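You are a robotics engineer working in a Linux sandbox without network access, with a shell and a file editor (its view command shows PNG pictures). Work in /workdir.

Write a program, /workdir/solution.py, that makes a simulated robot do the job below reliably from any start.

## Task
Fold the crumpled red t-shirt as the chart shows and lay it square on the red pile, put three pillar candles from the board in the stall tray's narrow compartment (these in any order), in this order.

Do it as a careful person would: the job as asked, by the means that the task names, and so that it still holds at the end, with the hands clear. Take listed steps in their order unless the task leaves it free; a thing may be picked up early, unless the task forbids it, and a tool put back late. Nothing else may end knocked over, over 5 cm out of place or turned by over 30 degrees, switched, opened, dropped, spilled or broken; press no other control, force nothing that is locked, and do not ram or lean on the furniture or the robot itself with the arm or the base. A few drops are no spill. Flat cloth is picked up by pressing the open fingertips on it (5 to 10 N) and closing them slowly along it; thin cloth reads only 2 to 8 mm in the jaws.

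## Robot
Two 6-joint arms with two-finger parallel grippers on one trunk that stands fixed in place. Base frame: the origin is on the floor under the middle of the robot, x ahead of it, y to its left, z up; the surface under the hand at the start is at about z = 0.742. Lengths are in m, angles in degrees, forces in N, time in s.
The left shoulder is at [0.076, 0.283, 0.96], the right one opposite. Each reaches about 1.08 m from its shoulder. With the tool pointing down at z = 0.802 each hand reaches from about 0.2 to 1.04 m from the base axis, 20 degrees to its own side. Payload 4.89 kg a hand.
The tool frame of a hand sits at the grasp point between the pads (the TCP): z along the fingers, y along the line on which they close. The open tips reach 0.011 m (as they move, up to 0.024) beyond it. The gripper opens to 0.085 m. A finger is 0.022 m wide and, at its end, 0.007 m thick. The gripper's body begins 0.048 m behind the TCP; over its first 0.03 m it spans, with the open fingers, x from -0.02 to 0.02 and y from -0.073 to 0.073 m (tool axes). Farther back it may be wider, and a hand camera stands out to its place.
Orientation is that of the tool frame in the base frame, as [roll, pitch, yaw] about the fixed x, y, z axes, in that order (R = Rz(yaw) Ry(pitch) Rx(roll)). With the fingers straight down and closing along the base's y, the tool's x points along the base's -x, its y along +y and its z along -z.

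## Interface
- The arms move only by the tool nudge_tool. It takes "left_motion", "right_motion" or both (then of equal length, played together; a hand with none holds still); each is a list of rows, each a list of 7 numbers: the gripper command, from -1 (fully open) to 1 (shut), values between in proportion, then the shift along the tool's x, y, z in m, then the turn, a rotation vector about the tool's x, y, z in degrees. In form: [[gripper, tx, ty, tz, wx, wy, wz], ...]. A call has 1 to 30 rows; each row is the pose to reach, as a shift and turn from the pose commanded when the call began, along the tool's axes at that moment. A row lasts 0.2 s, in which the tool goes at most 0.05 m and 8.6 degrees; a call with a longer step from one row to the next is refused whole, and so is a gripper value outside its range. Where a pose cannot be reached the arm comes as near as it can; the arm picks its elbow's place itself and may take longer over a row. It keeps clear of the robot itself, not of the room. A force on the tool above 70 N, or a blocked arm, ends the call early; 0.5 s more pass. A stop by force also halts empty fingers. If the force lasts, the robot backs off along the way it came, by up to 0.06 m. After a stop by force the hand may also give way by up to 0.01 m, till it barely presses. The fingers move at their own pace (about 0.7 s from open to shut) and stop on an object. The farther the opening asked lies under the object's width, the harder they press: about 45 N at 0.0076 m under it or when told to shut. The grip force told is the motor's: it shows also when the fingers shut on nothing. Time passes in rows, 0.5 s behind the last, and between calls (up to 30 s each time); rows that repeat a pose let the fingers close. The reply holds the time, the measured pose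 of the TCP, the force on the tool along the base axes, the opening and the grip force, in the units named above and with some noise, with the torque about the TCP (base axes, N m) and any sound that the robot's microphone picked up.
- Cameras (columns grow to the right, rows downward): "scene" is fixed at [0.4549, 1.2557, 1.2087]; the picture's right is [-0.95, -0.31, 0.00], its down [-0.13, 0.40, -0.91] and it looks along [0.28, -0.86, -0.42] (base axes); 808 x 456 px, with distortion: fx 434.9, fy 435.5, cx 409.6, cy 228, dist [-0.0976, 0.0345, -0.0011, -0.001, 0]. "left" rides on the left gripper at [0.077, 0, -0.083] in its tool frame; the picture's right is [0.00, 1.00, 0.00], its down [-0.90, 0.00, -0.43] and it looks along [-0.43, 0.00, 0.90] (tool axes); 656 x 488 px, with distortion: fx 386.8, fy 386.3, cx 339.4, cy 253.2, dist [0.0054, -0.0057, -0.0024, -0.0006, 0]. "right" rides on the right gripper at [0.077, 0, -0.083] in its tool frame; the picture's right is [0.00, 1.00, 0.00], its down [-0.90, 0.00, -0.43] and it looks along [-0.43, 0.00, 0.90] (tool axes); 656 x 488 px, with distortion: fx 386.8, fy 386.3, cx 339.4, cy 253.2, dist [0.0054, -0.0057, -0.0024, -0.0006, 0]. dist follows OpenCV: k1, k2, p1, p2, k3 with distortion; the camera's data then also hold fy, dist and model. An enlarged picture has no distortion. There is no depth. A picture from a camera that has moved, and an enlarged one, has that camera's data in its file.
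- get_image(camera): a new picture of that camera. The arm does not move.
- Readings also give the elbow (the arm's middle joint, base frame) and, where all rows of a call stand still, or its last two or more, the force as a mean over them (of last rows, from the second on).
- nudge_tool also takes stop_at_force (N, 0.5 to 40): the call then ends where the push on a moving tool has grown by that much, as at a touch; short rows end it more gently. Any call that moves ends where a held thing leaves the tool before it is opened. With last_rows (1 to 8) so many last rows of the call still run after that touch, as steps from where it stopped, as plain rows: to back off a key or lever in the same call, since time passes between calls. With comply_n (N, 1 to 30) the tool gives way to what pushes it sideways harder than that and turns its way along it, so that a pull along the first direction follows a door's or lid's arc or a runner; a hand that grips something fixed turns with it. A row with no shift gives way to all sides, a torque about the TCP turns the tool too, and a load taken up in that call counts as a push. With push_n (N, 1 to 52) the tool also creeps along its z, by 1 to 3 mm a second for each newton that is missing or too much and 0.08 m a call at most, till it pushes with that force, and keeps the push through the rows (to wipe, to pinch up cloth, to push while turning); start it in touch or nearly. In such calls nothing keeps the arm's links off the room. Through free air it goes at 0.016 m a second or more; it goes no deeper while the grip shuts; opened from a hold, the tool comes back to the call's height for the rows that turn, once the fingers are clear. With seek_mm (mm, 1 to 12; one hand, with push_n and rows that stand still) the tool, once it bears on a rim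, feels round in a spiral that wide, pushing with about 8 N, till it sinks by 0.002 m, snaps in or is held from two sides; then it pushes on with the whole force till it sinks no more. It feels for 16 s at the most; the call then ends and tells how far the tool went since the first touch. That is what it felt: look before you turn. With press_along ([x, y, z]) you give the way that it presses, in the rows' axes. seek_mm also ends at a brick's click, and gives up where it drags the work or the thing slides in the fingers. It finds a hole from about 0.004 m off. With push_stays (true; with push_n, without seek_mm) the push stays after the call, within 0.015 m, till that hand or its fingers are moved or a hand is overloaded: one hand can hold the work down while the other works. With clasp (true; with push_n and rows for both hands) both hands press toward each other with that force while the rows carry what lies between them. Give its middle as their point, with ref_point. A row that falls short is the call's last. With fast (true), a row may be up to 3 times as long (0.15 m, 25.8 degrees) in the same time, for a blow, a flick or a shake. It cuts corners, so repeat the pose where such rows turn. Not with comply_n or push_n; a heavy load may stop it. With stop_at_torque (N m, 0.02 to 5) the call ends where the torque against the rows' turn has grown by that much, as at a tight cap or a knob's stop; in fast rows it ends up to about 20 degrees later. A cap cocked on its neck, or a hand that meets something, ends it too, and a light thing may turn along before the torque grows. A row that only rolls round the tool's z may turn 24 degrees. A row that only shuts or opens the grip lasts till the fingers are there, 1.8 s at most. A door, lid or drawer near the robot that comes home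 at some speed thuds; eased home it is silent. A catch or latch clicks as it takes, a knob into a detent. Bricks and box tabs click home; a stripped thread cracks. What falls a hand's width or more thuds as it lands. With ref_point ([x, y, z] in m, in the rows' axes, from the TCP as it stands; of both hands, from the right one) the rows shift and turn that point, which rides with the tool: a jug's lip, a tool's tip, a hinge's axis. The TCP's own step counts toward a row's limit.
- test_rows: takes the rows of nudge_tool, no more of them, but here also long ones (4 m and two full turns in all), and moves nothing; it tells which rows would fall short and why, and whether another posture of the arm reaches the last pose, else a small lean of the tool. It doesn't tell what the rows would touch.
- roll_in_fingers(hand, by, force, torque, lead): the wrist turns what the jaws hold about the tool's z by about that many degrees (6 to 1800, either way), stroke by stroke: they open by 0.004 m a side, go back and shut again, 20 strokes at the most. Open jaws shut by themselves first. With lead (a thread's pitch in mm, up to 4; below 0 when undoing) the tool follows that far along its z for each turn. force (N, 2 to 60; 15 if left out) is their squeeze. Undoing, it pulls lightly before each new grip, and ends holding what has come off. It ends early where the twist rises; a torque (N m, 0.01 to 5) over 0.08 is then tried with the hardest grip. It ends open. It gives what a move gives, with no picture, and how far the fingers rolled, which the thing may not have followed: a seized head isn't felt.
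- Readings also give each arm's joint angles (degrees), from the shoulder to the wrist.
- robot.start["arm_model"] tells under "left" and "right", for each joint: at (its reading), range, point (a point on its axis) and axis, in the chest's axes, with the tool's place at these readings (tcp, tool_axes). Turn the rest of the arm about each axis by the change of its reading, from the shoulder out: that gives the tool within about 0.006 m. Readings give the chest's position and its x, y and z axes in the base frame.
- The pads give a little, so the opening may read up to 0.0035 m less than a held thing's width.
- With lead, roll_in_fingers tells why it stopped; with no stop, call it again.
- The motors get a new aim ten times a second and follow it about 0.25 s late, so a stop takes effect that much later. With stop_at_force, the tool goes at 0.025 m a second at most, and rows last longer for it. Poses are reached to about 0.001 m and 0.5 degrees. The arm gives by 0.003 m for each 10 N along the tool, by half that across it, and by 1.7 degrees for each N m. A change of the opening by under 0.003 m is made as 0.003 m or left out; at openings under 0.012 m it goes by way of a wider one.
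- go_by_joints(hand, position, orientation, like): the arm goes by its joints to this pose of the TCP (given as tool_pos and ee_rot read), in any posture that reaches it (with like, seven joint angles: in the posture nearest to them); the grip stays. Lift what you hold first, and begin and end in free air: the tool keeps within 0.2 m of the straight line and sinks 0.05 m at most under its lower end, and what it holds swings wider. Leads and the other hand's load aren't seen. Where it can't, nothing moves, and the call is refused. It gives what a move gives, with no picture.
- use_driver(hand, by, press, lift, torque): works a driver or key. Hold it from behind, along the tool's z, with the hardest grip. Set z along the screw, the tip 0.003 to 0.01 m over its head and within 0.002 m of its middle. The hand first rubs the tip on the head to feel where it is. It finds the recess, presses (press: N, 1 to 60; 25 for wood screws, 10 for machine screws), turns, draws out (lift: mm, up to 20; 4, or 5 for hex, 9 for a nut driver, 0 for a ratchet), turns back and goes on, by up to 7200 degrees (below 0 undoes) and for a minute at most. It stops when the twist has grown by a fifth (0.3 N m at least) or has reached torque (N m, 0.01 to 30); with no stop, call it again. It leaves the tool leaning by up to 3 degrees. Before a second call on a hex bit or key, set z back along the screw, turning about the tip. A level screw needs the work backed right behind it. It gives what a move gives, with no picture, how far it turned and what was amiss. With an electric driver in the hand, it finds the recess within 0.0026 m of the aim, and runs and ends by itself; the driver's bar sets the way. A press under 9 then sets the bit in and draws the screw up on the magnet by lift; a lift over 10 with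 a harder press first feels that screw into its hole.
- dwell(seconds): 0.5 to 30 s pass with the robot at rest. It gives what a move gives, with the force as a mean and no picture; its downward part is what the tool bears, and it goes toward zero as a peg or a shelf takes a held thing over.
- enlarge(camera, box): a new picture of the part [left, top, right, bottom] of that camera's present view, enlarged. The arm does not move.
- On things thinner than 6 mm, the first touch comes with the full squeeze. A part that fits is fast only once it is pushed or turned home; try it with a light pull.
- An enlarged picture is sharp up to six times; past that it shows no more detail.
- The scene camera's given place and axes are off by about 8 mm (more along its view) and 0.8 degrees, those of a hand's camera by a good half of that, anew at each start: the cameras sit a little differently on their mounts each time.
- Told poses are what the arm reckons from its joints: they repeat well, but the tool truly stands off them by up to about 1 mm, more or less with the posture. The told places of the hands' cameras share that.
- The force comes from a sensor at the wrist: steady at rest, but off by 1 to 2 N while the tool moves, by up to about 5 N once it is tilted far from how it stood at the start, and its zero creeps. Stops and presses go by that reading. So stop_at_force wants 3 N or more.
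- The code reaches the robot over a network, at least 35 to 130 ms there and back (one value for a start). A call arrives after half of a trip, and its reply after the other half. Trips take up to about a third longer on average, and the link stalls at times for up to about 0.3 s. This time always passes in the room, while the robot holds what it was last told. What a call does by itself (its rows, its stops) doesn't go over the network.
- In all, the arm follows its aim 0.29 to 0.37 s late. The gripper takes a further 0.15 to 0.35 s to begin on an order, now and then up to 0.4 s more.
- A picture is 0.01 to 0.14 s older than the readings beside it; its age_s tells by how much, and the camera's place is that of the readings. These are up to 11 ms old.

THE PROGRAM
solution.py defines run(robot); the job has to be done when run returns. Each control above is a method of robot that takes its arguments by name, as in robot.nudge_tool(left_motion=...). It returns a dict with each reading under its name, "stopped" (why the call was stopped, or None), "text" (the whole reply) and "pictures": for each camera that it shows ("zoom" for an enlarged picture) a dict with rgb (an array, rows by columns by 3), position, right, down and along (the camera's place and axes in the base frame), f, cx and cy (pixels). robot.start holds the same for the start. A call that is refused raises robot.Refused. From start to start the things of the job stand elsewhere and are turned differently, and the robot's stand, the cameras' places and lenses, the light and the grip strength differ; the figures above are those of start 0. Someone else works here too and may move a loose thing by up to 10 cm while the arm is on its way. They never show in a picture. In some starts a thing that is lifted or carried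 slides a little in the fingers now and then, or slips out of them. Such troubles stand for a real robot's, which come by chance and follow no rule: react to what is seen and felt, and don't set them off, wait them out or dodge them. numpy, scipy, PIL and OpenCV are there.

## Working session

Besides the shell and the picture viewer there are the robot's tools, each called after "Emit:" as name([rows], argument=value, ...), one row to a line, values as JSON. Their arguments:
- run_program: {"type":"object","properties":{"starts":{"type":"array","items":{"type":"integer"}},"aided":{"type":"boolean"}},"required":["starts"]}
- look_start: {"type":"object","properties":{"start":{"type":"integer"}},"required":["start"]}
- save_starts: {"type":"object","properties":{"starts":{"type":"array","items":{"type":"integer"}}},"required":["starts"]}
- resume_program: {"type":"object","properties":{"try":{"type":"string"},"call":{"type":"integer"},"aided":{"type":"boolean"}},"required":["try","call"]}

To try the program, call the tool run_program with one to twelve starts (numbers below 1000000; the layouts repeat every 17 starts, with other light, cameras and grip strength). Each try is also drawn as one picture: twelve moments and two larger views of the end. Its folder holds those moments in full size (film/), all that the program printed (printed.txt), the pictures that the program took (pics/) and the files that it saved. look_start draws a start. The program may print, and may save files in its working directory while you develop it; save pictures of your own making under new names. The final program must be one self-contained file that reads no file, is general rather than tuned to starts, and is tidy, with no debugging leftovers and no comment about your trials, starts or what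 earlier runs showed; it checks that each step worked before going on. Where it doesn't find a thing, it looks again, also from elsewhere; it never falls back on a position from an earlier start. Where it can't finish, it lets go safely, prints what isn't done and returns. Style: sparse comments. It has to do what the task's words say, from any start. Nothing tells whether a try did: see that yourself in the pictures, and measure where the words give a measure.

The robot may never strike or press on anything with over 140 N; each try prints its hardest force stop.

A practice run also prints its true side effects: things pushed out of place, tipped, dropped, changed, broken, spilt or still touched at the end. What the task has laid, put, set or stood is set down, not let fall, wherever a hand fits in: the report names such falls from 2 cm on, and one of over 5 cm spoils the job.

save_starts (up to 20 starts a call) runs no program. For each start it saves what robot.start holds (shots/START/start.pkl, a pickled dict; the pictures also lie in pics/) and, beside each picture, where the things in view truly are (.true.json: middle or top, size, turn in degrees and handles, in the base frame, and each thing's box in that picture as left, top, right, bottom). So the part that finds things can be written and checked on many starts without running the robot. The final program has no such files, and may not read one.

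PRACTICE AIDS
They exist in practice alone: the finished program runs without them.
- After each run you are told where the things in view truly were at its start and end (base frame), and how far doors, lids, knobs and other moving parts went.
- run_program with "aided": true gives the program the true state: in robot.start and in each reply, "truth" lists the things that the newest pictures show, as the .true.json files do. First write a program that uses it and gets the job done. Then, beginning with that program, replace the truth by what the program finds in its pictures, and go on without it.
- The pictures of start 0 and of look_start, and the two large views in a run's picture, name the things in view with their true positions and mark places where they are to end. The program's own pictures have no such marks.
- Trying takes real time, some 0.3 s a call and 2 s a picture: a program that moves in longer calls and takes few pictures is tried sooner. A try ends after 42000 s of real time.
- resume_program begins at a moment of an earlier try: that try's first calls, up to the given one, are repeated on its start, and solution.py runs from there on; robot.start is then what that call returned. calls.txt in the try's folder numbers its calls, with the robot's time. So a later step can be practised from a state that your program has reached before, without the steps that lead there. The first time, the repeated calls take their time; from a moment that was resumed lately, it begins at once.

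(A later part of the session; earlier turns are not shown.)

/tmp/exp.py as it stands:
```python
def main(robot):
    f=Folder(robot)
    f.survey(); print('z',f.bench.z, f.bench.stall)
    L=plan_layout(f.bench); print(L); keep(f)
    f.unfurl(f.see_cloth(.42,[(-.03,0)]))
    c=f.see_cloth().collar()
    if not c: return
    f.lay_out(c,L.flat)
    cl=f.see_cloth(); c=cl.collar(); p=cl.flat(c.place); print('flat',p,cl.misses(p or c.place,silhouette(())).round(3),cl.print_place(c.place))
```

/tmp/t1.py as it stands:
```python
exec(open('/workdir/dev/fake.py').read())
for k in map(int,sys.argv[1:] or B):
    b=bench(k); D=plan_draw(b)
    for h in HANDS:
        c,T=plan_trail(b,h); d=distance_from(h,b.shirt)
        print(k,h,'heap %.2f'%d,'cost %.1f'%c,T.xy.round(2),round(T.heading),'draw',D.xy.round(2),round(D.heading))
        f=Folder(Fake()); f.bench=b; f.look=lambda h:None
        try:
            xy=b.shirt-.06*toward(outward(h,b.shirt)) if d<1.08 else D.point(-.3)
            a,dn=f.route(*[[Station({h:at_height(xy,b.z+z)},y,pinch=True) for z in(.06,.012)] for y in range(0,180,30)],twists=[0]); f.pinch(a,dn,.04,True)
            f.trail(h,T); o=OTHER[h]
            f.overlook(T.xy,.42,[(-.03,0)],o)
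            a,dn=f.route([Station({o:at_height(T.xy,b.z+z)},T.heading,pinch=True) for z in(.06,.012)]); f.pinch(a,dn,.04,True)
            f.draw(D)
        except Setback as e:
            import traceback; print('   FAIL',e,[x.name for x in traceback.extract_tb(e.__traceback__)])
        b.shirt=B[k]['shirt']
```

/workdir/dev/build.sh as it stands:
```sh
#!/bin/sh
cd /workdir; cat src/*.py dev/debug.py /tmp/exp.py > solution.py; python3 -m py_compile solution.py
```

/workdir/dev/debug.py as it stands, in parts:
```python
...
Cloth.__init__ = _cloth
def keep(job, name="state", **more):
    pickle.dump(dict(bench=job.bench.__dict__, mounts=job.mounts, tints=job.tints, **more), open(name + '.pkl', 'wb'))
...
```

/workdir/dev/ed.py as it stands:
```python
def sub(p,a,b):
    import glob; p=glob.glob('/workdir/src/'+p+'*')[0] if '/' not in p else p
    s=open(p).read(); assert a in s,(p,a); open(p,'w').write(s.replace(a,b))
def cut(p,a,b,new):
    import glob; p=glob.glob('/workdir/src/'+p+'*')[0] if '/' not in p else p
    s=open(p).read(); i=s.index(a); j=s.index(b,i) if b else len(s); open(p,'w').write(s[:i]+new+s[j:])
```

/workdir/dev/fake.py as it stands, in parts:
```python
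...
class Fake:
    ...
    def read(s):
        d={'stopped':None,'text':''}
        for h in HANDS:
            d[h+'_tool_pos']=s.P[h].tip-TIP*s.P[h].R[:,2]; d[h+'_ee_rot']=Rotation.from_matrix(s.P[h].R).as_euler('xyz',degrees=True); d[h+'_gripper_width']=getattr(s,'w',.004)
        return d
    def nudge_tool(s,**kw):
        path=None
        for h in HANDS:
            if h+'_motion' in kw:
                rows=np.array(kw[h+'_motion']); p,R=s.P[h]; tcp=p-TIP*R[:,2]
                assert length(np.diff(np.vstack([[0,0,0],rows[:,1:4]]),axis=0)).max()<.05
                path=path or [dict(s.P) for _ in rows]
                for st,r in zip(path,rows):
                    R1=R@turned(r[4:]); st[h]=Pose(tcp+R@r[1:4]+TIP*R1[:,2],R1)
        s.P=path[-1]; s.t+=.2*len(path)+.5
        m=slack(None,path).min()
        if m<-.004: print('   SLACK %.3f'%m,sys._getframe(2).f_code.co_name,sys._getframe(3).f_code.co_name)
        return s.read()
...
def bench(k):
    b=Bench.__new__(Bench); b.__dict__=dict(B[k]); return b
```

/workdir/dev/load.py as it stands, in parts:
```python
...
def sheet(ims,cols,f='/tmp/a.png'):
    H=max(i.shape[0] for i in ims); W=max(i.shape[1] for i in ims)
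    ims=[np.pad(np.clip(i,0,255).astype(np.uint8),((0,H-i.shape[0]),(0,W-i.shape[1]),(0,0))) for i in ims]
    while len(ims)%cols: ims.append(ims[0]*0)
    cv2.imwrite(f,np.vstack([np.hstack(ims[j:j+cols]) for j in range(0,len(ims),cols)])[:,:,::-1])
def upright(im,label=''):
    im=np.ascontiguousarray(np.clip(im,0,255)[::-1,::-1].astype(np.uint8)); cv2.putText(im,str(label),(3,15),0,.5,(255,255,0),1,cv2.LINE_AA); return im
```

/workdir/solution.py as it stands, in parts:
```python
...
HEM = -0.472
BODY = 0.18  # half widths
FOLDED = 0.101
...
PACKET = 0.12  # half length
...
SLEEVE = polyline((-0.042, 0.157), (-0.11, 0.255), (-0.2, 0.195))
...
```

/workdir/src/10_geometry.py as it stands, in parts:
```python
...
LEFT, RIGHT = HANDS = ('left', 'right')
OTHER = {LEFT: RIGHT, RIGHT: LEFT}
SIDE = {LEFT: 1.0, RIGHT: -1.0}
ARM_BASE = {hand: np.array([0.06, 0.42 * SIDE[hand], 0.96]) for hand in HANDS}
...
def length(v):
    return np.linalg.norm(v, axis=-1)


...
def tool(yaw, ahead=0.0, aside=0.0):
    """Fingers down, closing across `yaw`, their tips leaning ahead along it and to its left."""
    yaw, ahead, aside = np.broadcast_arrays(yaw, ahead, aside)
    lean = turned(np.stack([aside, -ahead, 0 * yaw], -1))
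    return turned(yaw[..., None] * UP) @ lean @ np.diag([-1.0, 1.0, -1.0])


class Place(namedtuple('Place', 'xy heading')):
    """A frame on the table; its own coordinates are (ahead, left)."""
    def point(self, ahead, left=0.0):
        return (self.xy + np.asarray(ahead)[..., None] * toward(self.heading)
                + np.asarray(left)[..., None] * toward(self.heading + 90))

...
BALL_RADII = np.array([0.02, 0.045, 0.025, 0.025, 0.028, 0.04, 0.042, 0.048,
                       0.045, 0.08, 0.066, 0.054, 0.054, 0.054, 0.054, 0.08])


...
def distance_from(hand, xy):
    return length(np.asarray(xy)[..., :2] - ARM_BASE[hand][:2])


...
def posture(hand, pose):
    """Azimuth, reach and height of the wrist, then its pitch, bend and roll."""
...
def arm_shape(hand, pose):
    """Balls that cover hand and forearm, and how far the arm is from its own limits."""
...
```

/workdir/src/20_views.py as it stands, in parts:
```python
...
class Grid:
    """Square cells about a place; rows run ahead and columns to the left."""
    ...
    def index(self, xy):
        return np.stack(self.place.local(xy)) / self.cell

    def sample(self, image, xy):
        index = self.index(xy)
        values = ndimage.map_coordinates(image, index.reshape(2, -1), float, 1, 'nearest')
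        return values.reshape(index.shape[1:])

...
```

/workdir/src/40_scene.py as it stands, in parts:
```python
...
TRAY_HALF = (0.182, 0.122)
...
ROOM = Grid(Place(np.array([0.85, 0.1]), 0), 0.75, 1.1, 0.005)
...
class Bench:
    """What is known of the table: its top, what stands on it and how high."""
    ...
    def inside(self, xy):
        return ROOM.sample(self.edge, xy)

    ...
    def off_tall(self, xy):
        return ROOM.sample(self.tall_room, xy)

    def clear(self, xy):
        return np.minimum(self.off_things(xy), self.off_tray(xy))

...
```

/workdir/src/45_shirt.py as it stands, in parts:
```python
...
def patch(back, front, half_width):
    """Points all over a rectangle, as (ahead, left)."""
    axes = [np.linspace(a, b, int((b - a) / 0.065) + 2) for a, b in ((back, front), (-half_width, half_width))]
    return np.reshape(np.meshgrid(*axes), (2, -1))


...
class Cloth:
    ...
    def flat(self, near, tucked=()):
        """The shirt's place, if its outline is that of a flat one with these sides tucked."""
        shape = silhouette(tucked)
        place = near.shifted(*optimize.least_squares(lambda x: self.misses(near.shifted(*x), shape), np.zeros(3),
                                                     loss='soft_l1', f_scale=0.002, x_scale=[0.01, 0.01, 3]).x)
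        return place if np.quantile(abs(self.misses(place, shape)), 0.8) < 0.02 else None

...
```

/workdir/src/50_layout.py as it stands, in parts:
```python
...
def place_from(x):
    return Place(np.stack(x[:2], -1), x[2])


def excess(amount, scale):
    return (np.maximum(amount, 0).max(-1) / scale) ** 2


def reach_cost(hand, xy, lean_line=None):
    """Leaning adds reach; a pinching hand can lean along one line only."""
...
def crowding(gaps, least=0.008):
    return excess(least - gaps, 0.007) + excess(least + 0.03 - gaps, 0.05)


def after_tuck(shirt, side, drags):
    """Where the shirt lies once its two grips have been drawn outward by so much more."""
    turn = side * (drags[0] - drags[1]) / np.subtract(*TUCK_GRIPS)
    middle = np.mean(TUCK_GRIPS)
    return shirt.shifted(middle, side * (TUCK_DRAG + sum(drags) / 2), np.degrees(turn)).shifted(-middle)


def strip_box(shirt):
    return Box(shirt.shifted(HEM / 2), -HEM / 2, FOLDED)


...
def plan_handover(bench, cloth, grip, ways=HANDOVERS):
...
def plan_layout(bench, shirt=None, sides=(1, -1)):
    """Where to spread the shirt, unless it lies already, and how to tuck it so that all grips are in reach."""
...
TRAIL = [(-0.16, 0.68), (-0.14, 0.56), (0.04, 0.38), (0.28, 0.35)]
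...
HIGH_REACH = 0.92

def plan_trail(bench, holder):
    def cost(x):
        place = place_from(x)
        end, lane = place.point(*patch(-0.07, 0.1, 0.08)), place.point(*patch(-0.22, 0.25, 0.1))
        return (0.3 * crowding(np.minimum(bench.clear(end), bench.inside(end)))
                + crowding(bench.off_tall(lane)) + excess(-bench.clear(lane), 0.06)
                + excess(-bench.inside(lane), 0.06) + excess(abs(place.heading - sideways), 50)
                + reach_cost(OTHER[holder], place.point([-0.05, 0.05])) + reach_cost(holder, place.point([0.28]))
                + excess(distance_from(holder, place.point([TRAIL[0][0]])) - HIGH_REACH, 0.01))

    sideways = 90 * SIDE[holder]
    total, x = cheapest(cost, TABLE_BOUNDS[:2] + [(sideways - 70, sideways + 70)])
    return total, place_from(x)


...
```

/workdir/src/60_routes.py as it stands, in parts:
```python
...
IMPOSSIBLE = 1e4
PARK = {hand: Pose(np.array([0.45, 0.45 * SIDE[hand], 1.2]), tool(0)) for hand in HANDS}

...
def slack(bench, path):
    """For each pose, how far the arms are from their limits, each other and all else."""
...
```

```bash
cd /workdir && python3 - <<'EOF'
exec(open('dev/ed.py').read())
cut('50','def plan_trail','    sideways = 90','''def plan_trail(bench, holder):
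    def cost(x):
        place = place_from(x)
        end, lane = place.point(*patch(-0.07, 0.1, 0.08)), place.point(*patch(-0.22, 0.25, 0.1))
        first, last = place.point([TRAIL[0][0]]), place.point([TRAIL[-1][0]])
        return (0.3 * crowding(np.minimum(bench.clear(end), bench.inside(end) - 0.04))
                + crowding(bench.off_tall(lane)) + excess(-bench.clear(lane), 0.06)
                + excess(0.05 - bench.inside(lane), 0.1) + excess(abs(place.heading - sideways), 50)
                + reach_cost(OTHER[holder], place.point([-0.05, 0.05])) + reach_cost(holder, last)
                + excess(distance_from(holder, first) - HIGH_REACH, 0.01)
                + excess(0.62 - distance_from(OTHER[holder], first), 0.04))

''')
sub('60',"np.array([0.45, 0.45 * SIDE[hand], 1.2]), tool(0))","np.array([0.42, 0.58 * SIDE[hand], 1.2]), tool(20 * SIDE[hand]))")
sub('dev/fake.py',"if m<-.004: print('   SLACK %.3f'%m,","if m<-.004: st=path[slack(None,path).argmin()]; print('   SLACK %.3f'%m,[(st[h].tip.round(2),posture(h,st[h]).round(2),arm_shape(h,st[h])[1]) for h in HANDS],")
EOF
python3 /tmp/t1.py
```

```text
0 left heap 0.89 cost 1.4 [0.75 0.27] 108 draw [0.86 0.31] -19
0 right heap 0.87 cost 9.1 [ 0.58 -0.02] -102 draw [0.86 0.31] -19
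1 left heap 1.10 cost 0.0 [0.76 0.03] 90 draw [0.86 0.04] 6
1 right heap 0.85 cost 0.0 [0.71 0.05] -90 draw [0.86 0.04] 6
2 left heap 1.36 cost 0.4 [ 0.71 -0.12] 76 draw [ 0.94 -0.12] 6
2 right heap 0.94 cost 0.1 [ 0.74 -0.11] -102 draw [ 0.94 -0.12] 6
3 left heap 1.01 cost 0.0 [0.7  0.08] 90 draw [0.79 0.1 ] 0
3 right heap 0.76 cost 0.0 [0.69 0.09] -90 draw [0.79 0.1 ] 0
4 left heap 0.99 cost 0.0 [0.67 0.03] 90 draw [0.86 0.06] 3
4 right heap 0.72 cost 0.0 [0.67 0.06] -90 draw [0.86 0.06] 3
5 left heap 1.02 cost 0.0 [0.78 0.  ] 89 draw [0.92 0.01] -1
5 right heap 0.65 cost 0.0 [0.77 0.01] -87 draw [0.92 0.01] -1
6 left heap 1.02 cost 0.0 [0.74 0.02] 90 draw [0.87 0.02] 1
6 right heap 0.66 cost 0.0 [0.73 0.04] -90 draw [0.87 0.02] 1
7 left heap 1.10 cost 0.0 [ 0.69 -0.03] 95 draw [0.85 0.01] 8
7 right heap 0.82 cost 0.0 [ 0.69 -0.  ] -85 draw [0.85 0.01] 8
8 left heap 0.83 cost 0.7 [0.54 0.38] 92 draw [0.74 0.31] -34
8 right heap 0.90 cost 9.3 [0.6  0.12] -105 draw [0.74 0.31] -34
   FAIL the arms found no way ['<module>', 'route', 'best_route', 'best_route']
9 left heap 1.38 cost 1.5 [ 0.69 -0.14] 73 draw [ 0.9  -0.17] 10
9 right heap 0.89 cost 0.1 [ 0.72 -0.18] -92 draw [ 0.9  -0.17] 10
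10 left heap 1.08 cost 0.0 [ 0.73 -0.04] 90 draw [ 0.89 -0.04] 3
10 right heap 0.68 cost 0.0 [ 0.75 -0.02] -90 draw [ 0.89 -0.04] 3
11 left heap 1.00 cost 0.0 [0.65 0.02] 90 draw [0.85 0.03] 0
11 right heap 0.66 cost 0.0 [0.65 0.05] -90 draw [0.85 0.03] 0
12 left heap 1.01 cost 0.0 [0.65 0.02] 90 draw [0.76 0.06] 0
12 right heap 0.66 cost 0.0 [0.68 0.03] -90 draw [0.76 0.06] 0
13 left heap 1.04 cost 0.0 [0.74 0.02] 90 draw [0.86 0.02] 1
13 right heap 0.73 cost 0.0 [0.72 0.01] -90 draw [0.86 0.02] 1
14 left heap 1.42 cost 0.7 [ 0.8  -0.05] 70 draw [ 0.99 -0.08] -6
14 right heap 1.05 cost 0.1 [ 0.81 -0.05] -93 draw [ 0.99 -0.08] -6
15 left heap 1.37 cost 1.1 [ 0.73 -0.12] 70 draw [ 0.92 -0.13] 19
15 right heap 0.95 cost 0.5 [ 0.72 -0.16] -95 draw [ 0.92 -0.13] 19
16 left heap 1.13 cost 0.0 [0.67 0.01] 90 draw [0.79 0.01] 0
16 right heap 0.83 cost 0.0 [0.7  0.05] -90 draw [0.79 0.01] 0
```

```bash
cd /workdir && python3 - <<'EOF'
exec(open('dev/ed.py').read())
sub('50',"excess(0.62 - distance_from(OTHER[holder], first), 0.04))","excess(0.3 - length(first - PARK[OTHER[holder]].tip[:2]), 0.02))")
s=open('src/60_routes.py').read(); l=[x for x in s.split('\n') if x.startswith('PARK')][0]
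sub('60',l+'\n','')
sub('10',"0.054, 0.054, 0.08])\n","0.054, 0.054, 0.08])\n"+l+'\n')
EOF
python3 /tmp/t1.py 0 8
cat > dev/layouts.py <<'EOF'
exec(open('/workdir/dev/fake.py').read())
ims=[]; PL=pickle.load(open('/tmp/plans2.pkl','rb')) if os.path.exists('/tmp/plans2.pkl') else {}
g=Grid(Place(np.array([0.75, 0.1]), 0), 0.55, 0.8, float(os.environ.get('C',0.0042)))
def draw(im,pts,c): cv2.polylines(im,[np.int32(g.index(pts).T[:,::-1]*16)],True,c,1,cv2.LINE_AA,4)
def rect(p,a0,a1,l): return p.point(np.array([a0,a0,a1,a1]),np.array([-l,l,l,-l]))
for k in map(int,sys.argv[1:] or B):
    b=bench(k)
    t0=time.time(); L=plan_layout(b); s=L.flat
    h=ROOM.sample(b.heights-b.z,g.xy); im=np.dstack([60*(b.inside(g.xy)>0)+np.sqrt(abs(h))*400]*3).clip(0,255).astype(np.uint8)
    for hd,c in((LEFT,(0,150,0)),(RIGHT,(0,100,255))):
        for R in(.927,1.03): im[abs(length(g.xy-ARM_BASE[hd][:2])-R)<.002]=c
        T=plan_trail(b,hd)[1]; draw(im,T.point(np.array([-.16,0,0,0,.28]),np.array([0,0,.02,0,0])),c)
    draw(im,rect(s,HEM,-.03,BODY),(255,0,0))
    for sg in(1,-1): draw(im,s.point(*(SLEEVE*(1,sg)).T),(255,0,0))
    s=after_tuck(s,L.side,L.drags); L2=plan_layout(b,s,[-L.side]); s=after_tuck(s,L2.side,L2.drags)
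    draw(im,rect(s,HEM,0,FOLDED),(255,255,0))
    H=plan_handover(b,strip_box(s),0); PL[k]=(L,L2,s,H)
    if H.tray is not None: draw(im,rect(H.tray,-TRAY_HALF[0],*TRAY_HALF),(0,255,255))
    if H.rest is not None: draw(im,rect(H.rest,-PACKET,PACKET,FOLDED),(255,0,255))
    print(k,'%.0fs cost %.1f %.1f %.1f'%(time.time()-t0,L.cost,L2.cost,H.cost),L.flat.xy.round(2),round(L.flat.heading),L.side,L.drags.round(2),L2.drags.round(2),H.tray is not None,H.rest is not None)
    ims.append(upright(im,k))
pickle.dump(PL,open('/tmp/plans2.pkl','wb'))
sheet(ims,5)
EOF
python3 dev/layouts.py
```

```text
0 left heap 0.89 cost 1.4 [0.75 0.27] 108 draw [0.86 0.31] -19
0 right heap 0.87 cost 5.8 [0.7  0.25] -31 draw [0.86 0.31] -19
8 left heap 0.83 cost 0.7 [0.54 0.38] 92 draw [0.74 0.31] -34
8 right heap 0.90 cost 7.5 [0.54 0.18] -107 draw [0.74 0.31] -34
0 21s cost 32.2 22.4 21.4 [0.97 0.32] -9 -1 [0.01 0.04] [0. 0.] True True
1 11s cost 3.1 3.1 3.1 [0.88 0.04] 1 1 [0. 0.] [0. 0.] False False
2 12s cost 6.2 4.4 3.8 [ 1.02 -0.2 ] -7 -1 [0.02 0.01] [0. 0.] True False
3 4s cost 2.2 1.7 1.5 [0.87 0.09] 7 -1 [0.   0.02] [0.01 0.  ] False False
4 11s cost 3.4 3.4 3.4 [0.87 0.01] -16 1 [0. 0.] [0.02 0.02] True False
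5 10s cost 7.5 5.8 5.4 [ 0.93 -0.1 ] -46 -1 [0.04 0.04] [0. 0.] True False
6 10s cost 4.2 3.7 3.7 [ 0.9  -0.08] -31 -1 [0.04 0.03] [0. 0.] True False
7 11s cost 3.6 3.1 3.1 [ 0.84 -0.  ] 1 -1 [0. 0.] [0. 0.] True False
8 22s cost 20.3 17.9 17.5 [0.87 0.39] -9 -1 [0.05 0.08] [0. 0.] True True
9 9s cost 3.7 2.0 1.8 [ 0.98 -0.25] -12 -1 [0.01 0.01] [0. 0.] False False
10 10s cost 4.8 4.0 3.9 [ 0.91 -0.13] -34 -1 [0.02 0.02] [0. 0.] True False
11 10s cost 3.4 3.3 3.3 [ 0.85 -0.02] -17 -1 [0.01 0.01] [0. 0.] True False
12 4s cost 1.5 1.2 1.0 [ 0.83 -0.03] -5 1 [0.   0.01] [0. 0.] False False
13 10s cost 3.5 3.5 3.5 [0.87 0.07] 3 1 [0. 0.] [0.01 0.01] True False
14 18s cost 17.5 11.2 5.1 [ 1.07 -0.12] 0 -1 [0.05 0.02] [0.   0.01] True False
15 9s cost 4.9 2.3 1.7 [ 1.02 -0.2 ] -11 -1 [0. 0.] [0. 0.] False False
16 10s cost 3.6 3.5 3.4 [0.82 0.05] 8 1 [0.   0.01] [0.01 0.01] True False
```

View /tmp/a.png

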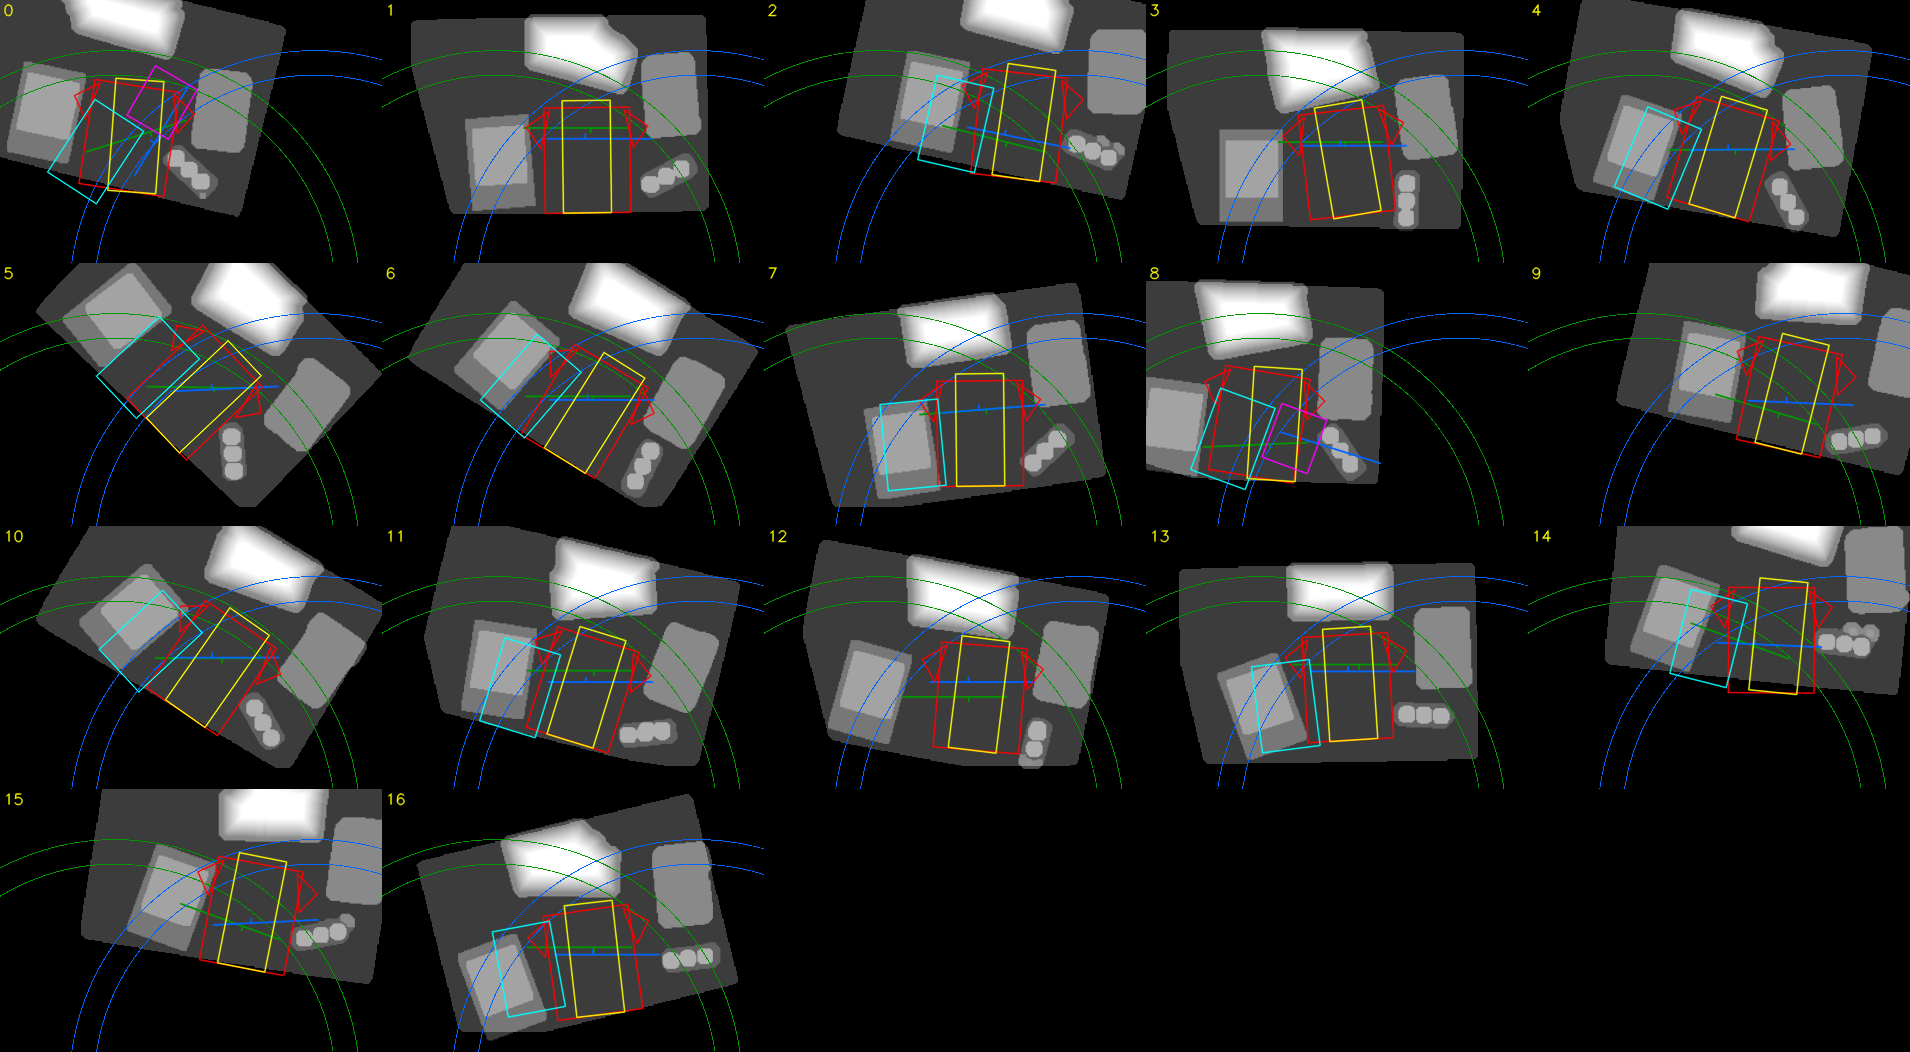

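```bash
cd /workdir && python3 - <<'EOF'
exec(open('dev/ed.py').read())
sub('50',"patch(-0.22, 0.25, 0.1))","patch(-0.19, 0.2, 0.06))")
sub('50',"crowding(bench.off_tall(lane)) + excess(-bench.clear(lane), 0.06)","crowding(bench.off_tall(lane), 0.05) + excess(0.03 - bench.clear(lane), 0.06)")
sub('50',"(sideways - 70, sideways + 70)","(sideways - 80, sideways + 80)")
EOF
python3 /tmp/t1.py 0 8 14 2 13; dev/build.sh
```

```text
0 left heap 0.89 cost 1.3 [0.73 0.29] 125 draw [0.86 0.31] -19
0 right heap 0.87 cost 6.1 [0.72 0.26] -33 draw [0.86 0.31] -19
8 left heap 0.83 cost 0.9 [0.53 0.4 ] 93 draw [0.74 0.31] -34
8 right heap 0.90 cost 4.9 [0.58 0.26] -10 draw [0.74 0.31] -34
14 left heap 1.42 cost 0.3 [ 0.8  -0.04] 71 draw [ 0.99 -0.08] -6
14 right heap 1.05 cost 0.1 [ 0.8  -0.05] -93 draw [ 0.99 -0.08] -6
2 left heap 1.36 cost 0.2 [ 0.71 -0.11] 77 draw [ 0.94 -0.12] 6
2 right heap 0.94 cost 0.0 [ 0.74 -0.11] -98 draw [ 0.94 -0.12] 6
13 left heap 1.04 cost 0.0 [0.73 0.03] 90 draw [0.86 0.02] 1
13 right heap 0.73 cost 0.0 [0.72 0.01] -90 draw [0.86 0.02] 1
```

Emit:
run_program(starts=[0,3,5,8], aided=true)

```text
start 0: the program ran to its end; ended at 25 s after 17 calls; force stops 0; side effects: none; picture: runs/040_start0/film.png
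truly, at the start (base frame, m): red t-shirt middle [0.846, -0.015, 0.769], its own corners (two of the hem, then the upper outer ends) [[0.81, -0.088, 0.747], [0.754, 0.076, 0.748], [0.88, 0.046, 0.747], [0.856, -0.037, 0.747]], the middle of its top edge [0.882, 0.048, 0.748], 19% lying open; pillar candle middle [0.541, 0.056, 0.789], turned -43.0 degrees; stall tray's narrow compartment top [0.689, 0.737, 0.748], turned -102.0 degrees; pillar candle middle [0.59, 0.109, 0.789], turned -43.0 degrees; pillar candle middle [0.639, 0.161, 0.789], turned -43.0 degrees; board middle [0.583, 0.101, 0.747], turned -43.0 degrees; plastic tray middle [0.825, -0.025, 0.76], turned -98.0 degrees
truly, at the end (base frame, m): red t-shirt middle [0.846, -0.015, 0.769], its own corners (two of the hem, then the upper outer ends) [[0.81, -0.088, 0.747], [0.754, 0.076, 0.748], [0.88, 0.046, 0.747], [0.856, -0.037, 0.747]], the middle of its top edge [0.882, 0.048, 0.748], 19% lying open; pillar candle middle [0.541, 0.056, 0.789], turned -43.0 degrees; stall tray's narrow compartment top [0.689, 0.737, 0.748], turned -102.0 degrees; pillar candle middle [0.59, 0.109, 0.789], turned -43.0 degrees; pillar candle middle [0.639, 0.161, 0.789], turned -43.0 degrees; folded red t-shirt middle [0.861, 0.702, 0.779], turned -101.0 degrees; stall tray middle [0.83, 0.708, 0.753], turned -102.0 degrees; folded red t-shirt middle [0.871, 0.703, 0.758], turned -102.0 degrees; board middle [0.583, 0.101, 0.747], turned -43.0 degrees

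start 3: the program ran to its end; ended at 25 s after 17 calls; force stops 0; side effects: none; picture: runs/040_start3/film.png
truly, at the start (base frame, m): red t-shirt middle [0.814, -0.25, 0.769], its own corners (two of the hem, then the upper outer ends) [[0.799, -0.33, 0.747], [0.701, -0.188, 0.747], [0.83, -0.183, 0.747], [0.83, -0.269, 0.747]], the middle of its top edge [0.832, -0.18, 0.748], 19% lying open; pillar candle middle [0.458, -0.192, 0.788], turned 88.0 degrees; stall tray's narrow compartment top [0.419, 0.458, 0.748], turned -89.0 degrees; pillar candle middle [0.53, -0.194, 0.788], turned 88.0 degrees; pillar candle middle [0.386, -0.19, 0.788], turned 88.0 degrees; board middle [0.468, -0.192, 0.746], turned 88.0 degrees; plastic tray middle [0.796, -0.266, 0.76], turned -82.0 degrees; folded red t-shirt middle [0.594, 0.46, 0.779], turned -89.0 degrees
truly, at the end (base frame, m): red t-shirt middle [0.814, -0.25, 0.769], its own corners (two of the hem, then the upper outer ends) [[0.799, -0.33, 0.747], [0.701, -0.188, 0.747], [0.83, -0.183, 0.747], [0.83, -0.269, 0.747]], the middle of its top edge [0.832, -0.18, 0.748], 19% lying open; pillar candle middle [0.458, -0.192, 0.788], turned 88.0 degrees; stall tray's narrow compartment top [0.419, 0.458, 0.748], turned -89.0 degrees; pillar candle middle [0.53, -0.194, 0.788], turned 88.0 degrees; pillar candle middle [0.386, -0.19, 0.788], turned 88.0 degrees; board middle [0.468, -0.192, 0.746], turned 88.0 degrees; folding chart middle [0.972, 0.158, 0.875], turned -77.0 degrees

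start 5: the program ran to its end; ended at 28 s after 17 calls; force stops 0; side effects: none; picture: runs/040_start5/film.png
truly, at the start (base frame, m): red t-shirt middle [0.721, -0.372, 0.762], its own corners (two of the hem, then the upper outer ends) [[0.654, -0.418, 0.741], [0.685, -0.248, 0.741], [0.78, -0.336, 0.741], [0.719, -0.396, 0.741]], the middle of its top edge [0.783, -0.335, 0.741], 19% lying open; pillar candle middle [0.501, -0.076, 0.782], turned 95.0 degrees; stall tray's narrow compartment top [0.994, 0.524, 0.742], turned -141.0 degrees; pillar candle middle [0.573, -0.07, 0.782], turned 95.0 degrees; pillar candle middle [0.429, -0.083, 0.782], turned 95.0 degrees; plastic tray middle [0.697, -0.371, 0.754], turned -127.0 degrees; board middle [0.511, -0.076, 0.74], turned 95.0 degrees
truly, at the end (base frame, m): red t-shirt middle [0.721, -0.372, 0.762], its own corners (two of the hem, then the upper outer ends) [[0.654, -0.418, 0.741], [0.685, -0.248, 0.741], [0.78, -0.336, 0.741], [0.719, -0.396, 0.741]], the middle of its top edge [0.783, -0.335, 0.741], 19% lying open; pillar candle middle [0.501, -0.076, 0.782], turned 95.0 degrees; stall tray's narrow compartment top [0.994, 0.524, 0.742], turned -141.0 degrees; pillar candle middle [0.573, -0.07, 0.782], turned 95.0 degrees; pillar candle middle [0.429, -0.083, 0.782], turned 95.0 degrees; tealight leaflet middle [0.553, -0.827, 1.248], turned -133.0 degrees; board middle [0.511, -0.076, 0.74], turned 95.0 degrees

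start 8: the program ran to its end; ended at 26 s after 17 calls; force stops 0; side effects: none; picture: runs/040_start8/film.png
truly, at the start (base frame, m): red t-shirt middle [0.823, 0.08, 0.76], its own corners (two of the hem, then the upper outer ends) [[0.794, 0.004, 0.739], [0.724, 0.162, 0.739], [0.852, 0.143, 0.738], [0.835, 0.058, 0.738]], the middle of its top edge [0.854, 0.145, 0.739], 19% lying open; pillar candle middle [0.576, 0.126, 0.78], turned -56.0 degrees; stall tray's narrow compartment top [0.473, 0.814, 0.739], turned -98.0 degrees; pillar candle middle [0.456, 0.046, 0.78], turned -56.0 degrees; pillar candle middle [0.516, 0.086, 0.78], turned -56.0 degrees; board middle [0.508, 0.08, 0.738], turned -56.0 degrees; plastic tray middle [0.803, 0.068, 0.751], turned -93.0 degrees; folded red t-shirt middle [0.647, 0.79, 0.77], turned -97.0 degrees; stall tray middle [0.616, 0.795, 0.744], turned -98.0 degrees; folded red t-shirt middle [0.653, 0.787, 0.75], turned -98.0 degrees
truly, at the end (base frame, m): red t-shirt middle [0.823, 0.08, 0.76], its own corners (two of the hem, then the upper outer ends) [[0.794, 0.004, 0.739], [0.724, 0.162, 0.739], [0.852, 0.143, 0.738], [0.835, 0.058, 0.738]], the middle of its top edge [0.854, 0.145, 0.739], 19% lying open; pillar candle middle [0.576, 0.126, 0.78], turned -56.0 degrees; stall tray's narrow compartment top [0.473, 0.814, 0.739], turned -98.0 degrees; pillar candle middle [0.456, 0.046, 0.78], turned -56.0 degrees; pillar candle middle [0.516, 0.086, 0.78], turned -56.0 degrees; folding chart middle [1.033, 0.432, 0.866], turned -79.0 degrees; folded red t-shirt middle [0.647, 0.79, 0.77], turned -97.0 degrees
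```

```bash
cd /workdir && ASP=1 python3 dev/sheet.py 040 5 380 ortho; for d in runs/040*; do echo $d; grep -E "collar|flat|Setback|Error|draw\]" $d/log.txt | cut -c1-250; done
```

```text
runs/040_start0
Layout(cost=np.float64(34.28534308869194), flat=Place(xy=array([0.968, 0.322]), heading=np.float64(-9.279295699412613)), side=-1, drags=array([0.01 , 0.045]))
_pickle.PicklingError: Can't pickle <class '<run_path>.Stall'>: import of module '<run_path>' failed
runs/040_start3
Layout(cost=np.float64(2.4875901453714633), flat=Place(xy=array([0.868, 0.098]), heading=np.float64(8.11571210761218)), side=-1, drags=array([0.   , 0.016]))
_pickle.PicklingError: Can't pickle <class '<run_path>.Stall'>: import of module '<run_path>' failed
runs/040_start5
Layout(cost=np.float64(7.475151494648815), flat=Place(xy=array([ 0.934, -0.089]), heading=np.float64(-45.09760075450972)), side=-1, drags=array([0.044, 0.04 ]))
_pickle.PicklingError: Can't pickle <class '<run_path>.Stall'>: import of module '<run_path>' failed
runs/040_start8
Layout(cost=np.float64(20.60905966062063), flat=Place(xy=array([0.875, 0.382]), heading=np.float64(-9.343595350236223)), side=-1, drags=array([0.038, 0.072]))
_pickle.PicklingError: Can't pickle <class '<run_path>.Stall'>: import of module '<run_path>' failedTraceback (most recent call last):
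  File "/workdir/dev/sheet.py", line 26, in <module>
    cv2.imwrite('/tmp/a.png',np.vstack([np.hstack(ims[j:j+cols]) for j in range(0,len(ims),cols)]))
                             ~~~~~~~~~^^^^^^^^^^^^^^^^^^^^^^^^^^^^^^^^^^^^^^^^^^^^^^^^^^^^^^^^^^^^
    return _nx.concatenate(arrs, 0, dtype=dtype, casting=casting)
           ~~~~~~~~~~~~~~~^^^^^^^^^^^^^^^^^^^^^^^^^^^^^^^^^^^^^^^
ValueError: need at least one array to concatenate
```

View /tmp/a.png

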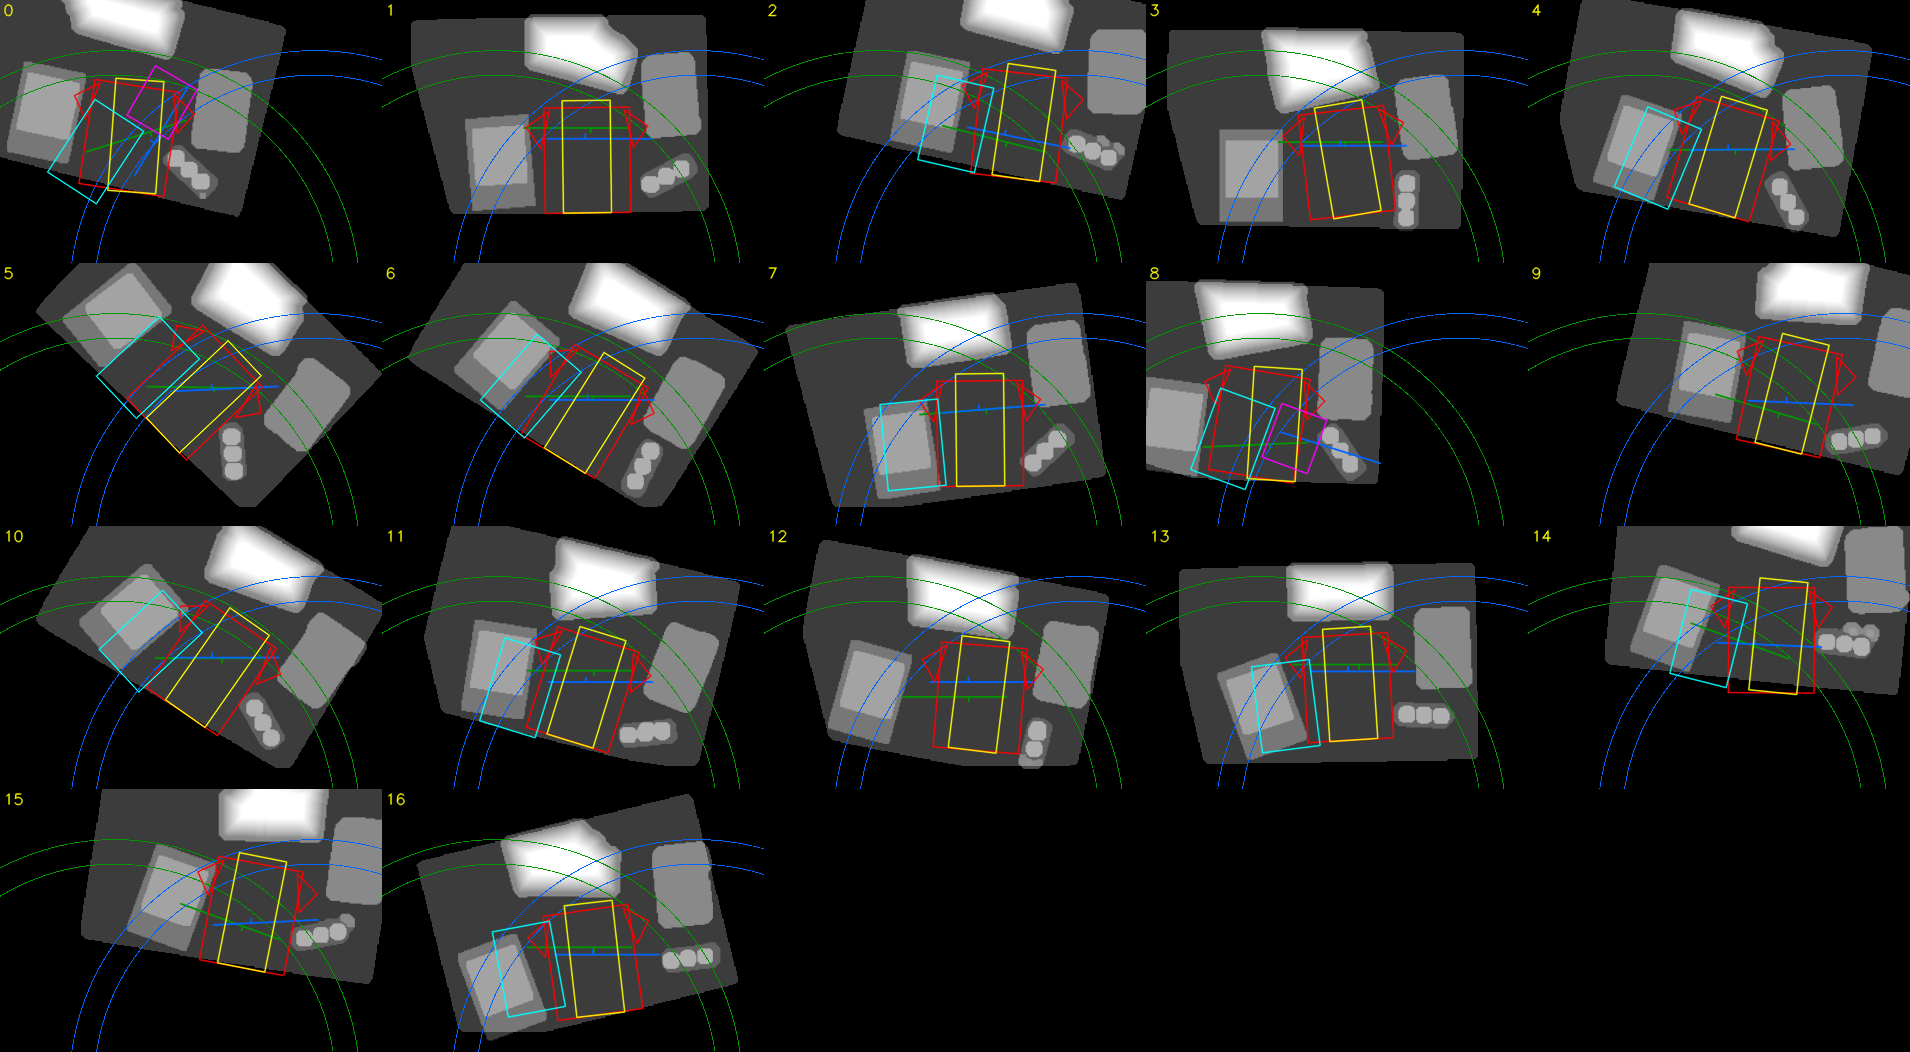

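```bash
cd /workdir && python3 - <<'EOF'
exec(open('dev/ed.py').read())
cut('dev/debug.py','def keep','def run','''def _plain(x):
    if isinstance(x, tuple) and hasattr(x, '_fields'): return ('@', type(x).__name__, [_plain(v) for v in x])
    if isinstance(x, dict): return {k: _plain(v) for k, v in x.items()}
    return x
def _rich(x):
    if isinstance(x, tuple) and len(x) == 3 and isinstance(x[0], str) and x[0] == '@': return globals()[x[1]](*map(_rich, x[2]))
    if isinstance(x, dict): return {k: _rich(v) for k, v in x.items()}
    return x
def keep(job, name="state", **more):
    pickle.dump(_plain(dict(bench=job.bench.__dict__, mounts=job.mounts, tints=job.tints, **more)), open(name + '.pkl', 'wb'))
def restore(job, path):
    d = _rich(pickle.load(open(path, 'rb'))); job.bench = Bench.__new__(Bench); job.bench.__dict__ = d['bench']; job.mounts, job.tints = d['mounts'], d['tints']; return d
''')
import cv2,numpy as np,glob
ims=[cv2.imread(sorted(glob.glob(f'runs/040_start{s}/film/*'))[-3]) for s in (5,3,0,8)]
print(sorted(glob.glob('runs/040_start5/film/*')))
cv2.imwrite('/tmp/a.png',np.vstack([np.hstack([cv2.resize(i,(700,int(700*i.shape[0]/i.shape[1]))) for i in ims[j:j+2]]) for j in (0,2)]))
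EOF
dev/build.sh
```

```text
['runs/040_start5/film/00_0s.png', 'runs/040_start5/film/01_0s.png', 'runs/040_start5/film/02_7s.png', 'runs/040_start5/film/03_7s.png', 'runs/040_start5/film/04_7s.png', 'runs/040_start5/film/05_19s.png', 'runs/040_start5/film/06_19s.png', 'runs/040_start5/film/07_25s.png', 'runs/040_start5/film/08_25s.png', 'runs/040_start5/film/09_25s.png', 'runs/040_start5/film/10_28s.png', 'runs/040_start5/film/11_28s.png']
```

View /workdir/runs/040_start5/film.png

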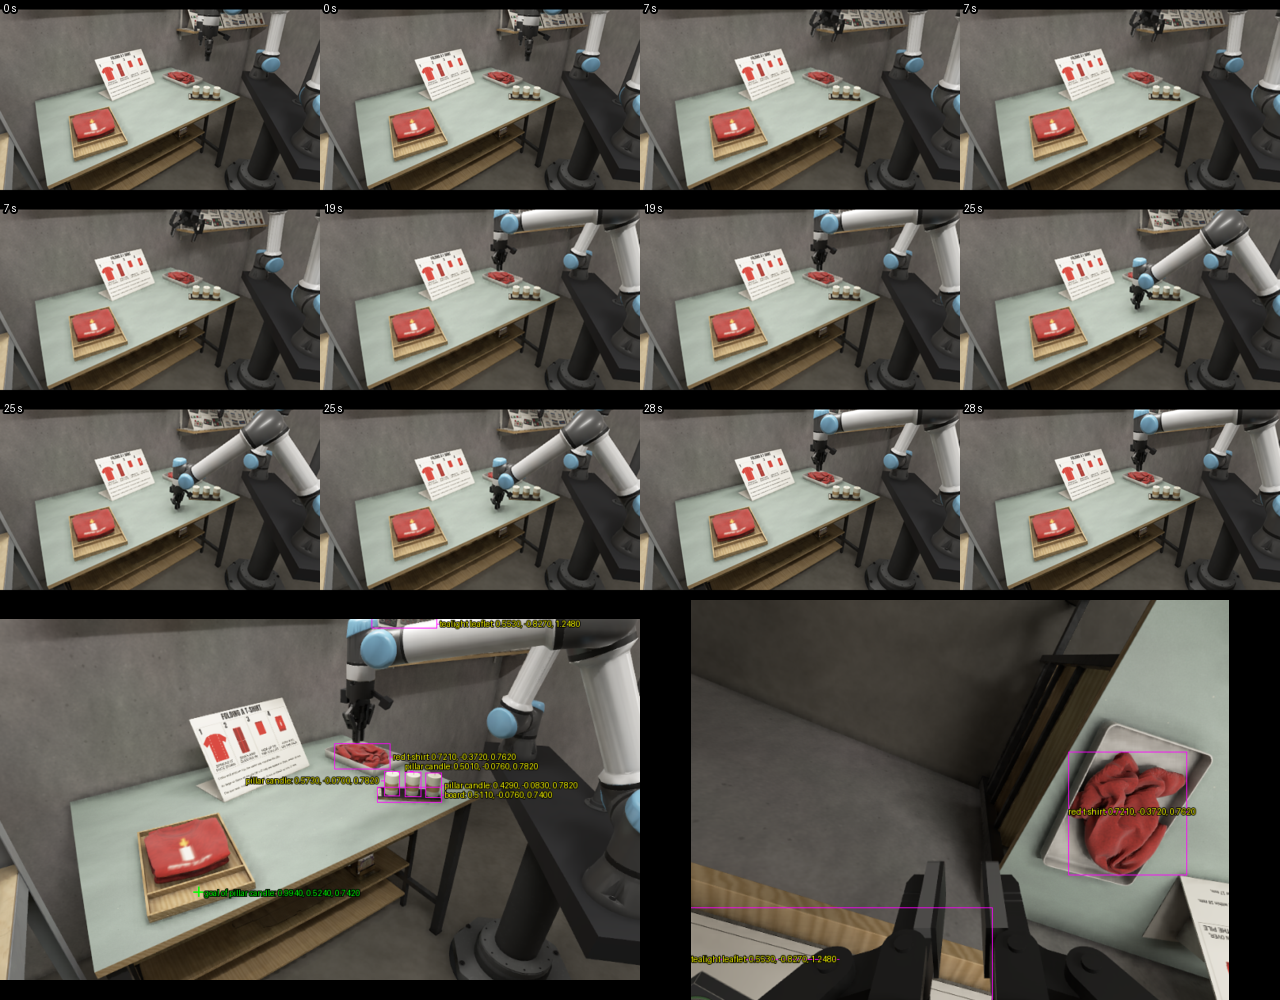

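```bash
cd /workdir && python3 - <<'EOF'
exec(open('dev/ed.py').read())
sub('10',"np.array([0.42, 0.58 * SIDE[hand], 1.2]), tool(20 * SIDE[hand]))","np.array([0.37, 0.48 * SIDE[hand], 1.15]), tool(0))")
EOF
python3 /tmp/t1.py | grep -B1 -E "FAIL|SLACK|^0 r|^8 r"; dev/build.sh
```

```text
0 left heap 0.89 cost 1.3 [0.73 0.29] 125 draw [0.86 0.31] -19
0 right heap 0.87 cost 6.7 [0.75 0.23] -36 draw [0.86 0.31] -19
--
8 left heap 0.83 cost 0.9 [0.53 0.4 ] 93 draw [0.74 0.31] -34
8 right heap 0.90 cost 20.0 [0.71 0.27] -32 draw [0.74 0.31] -34
```

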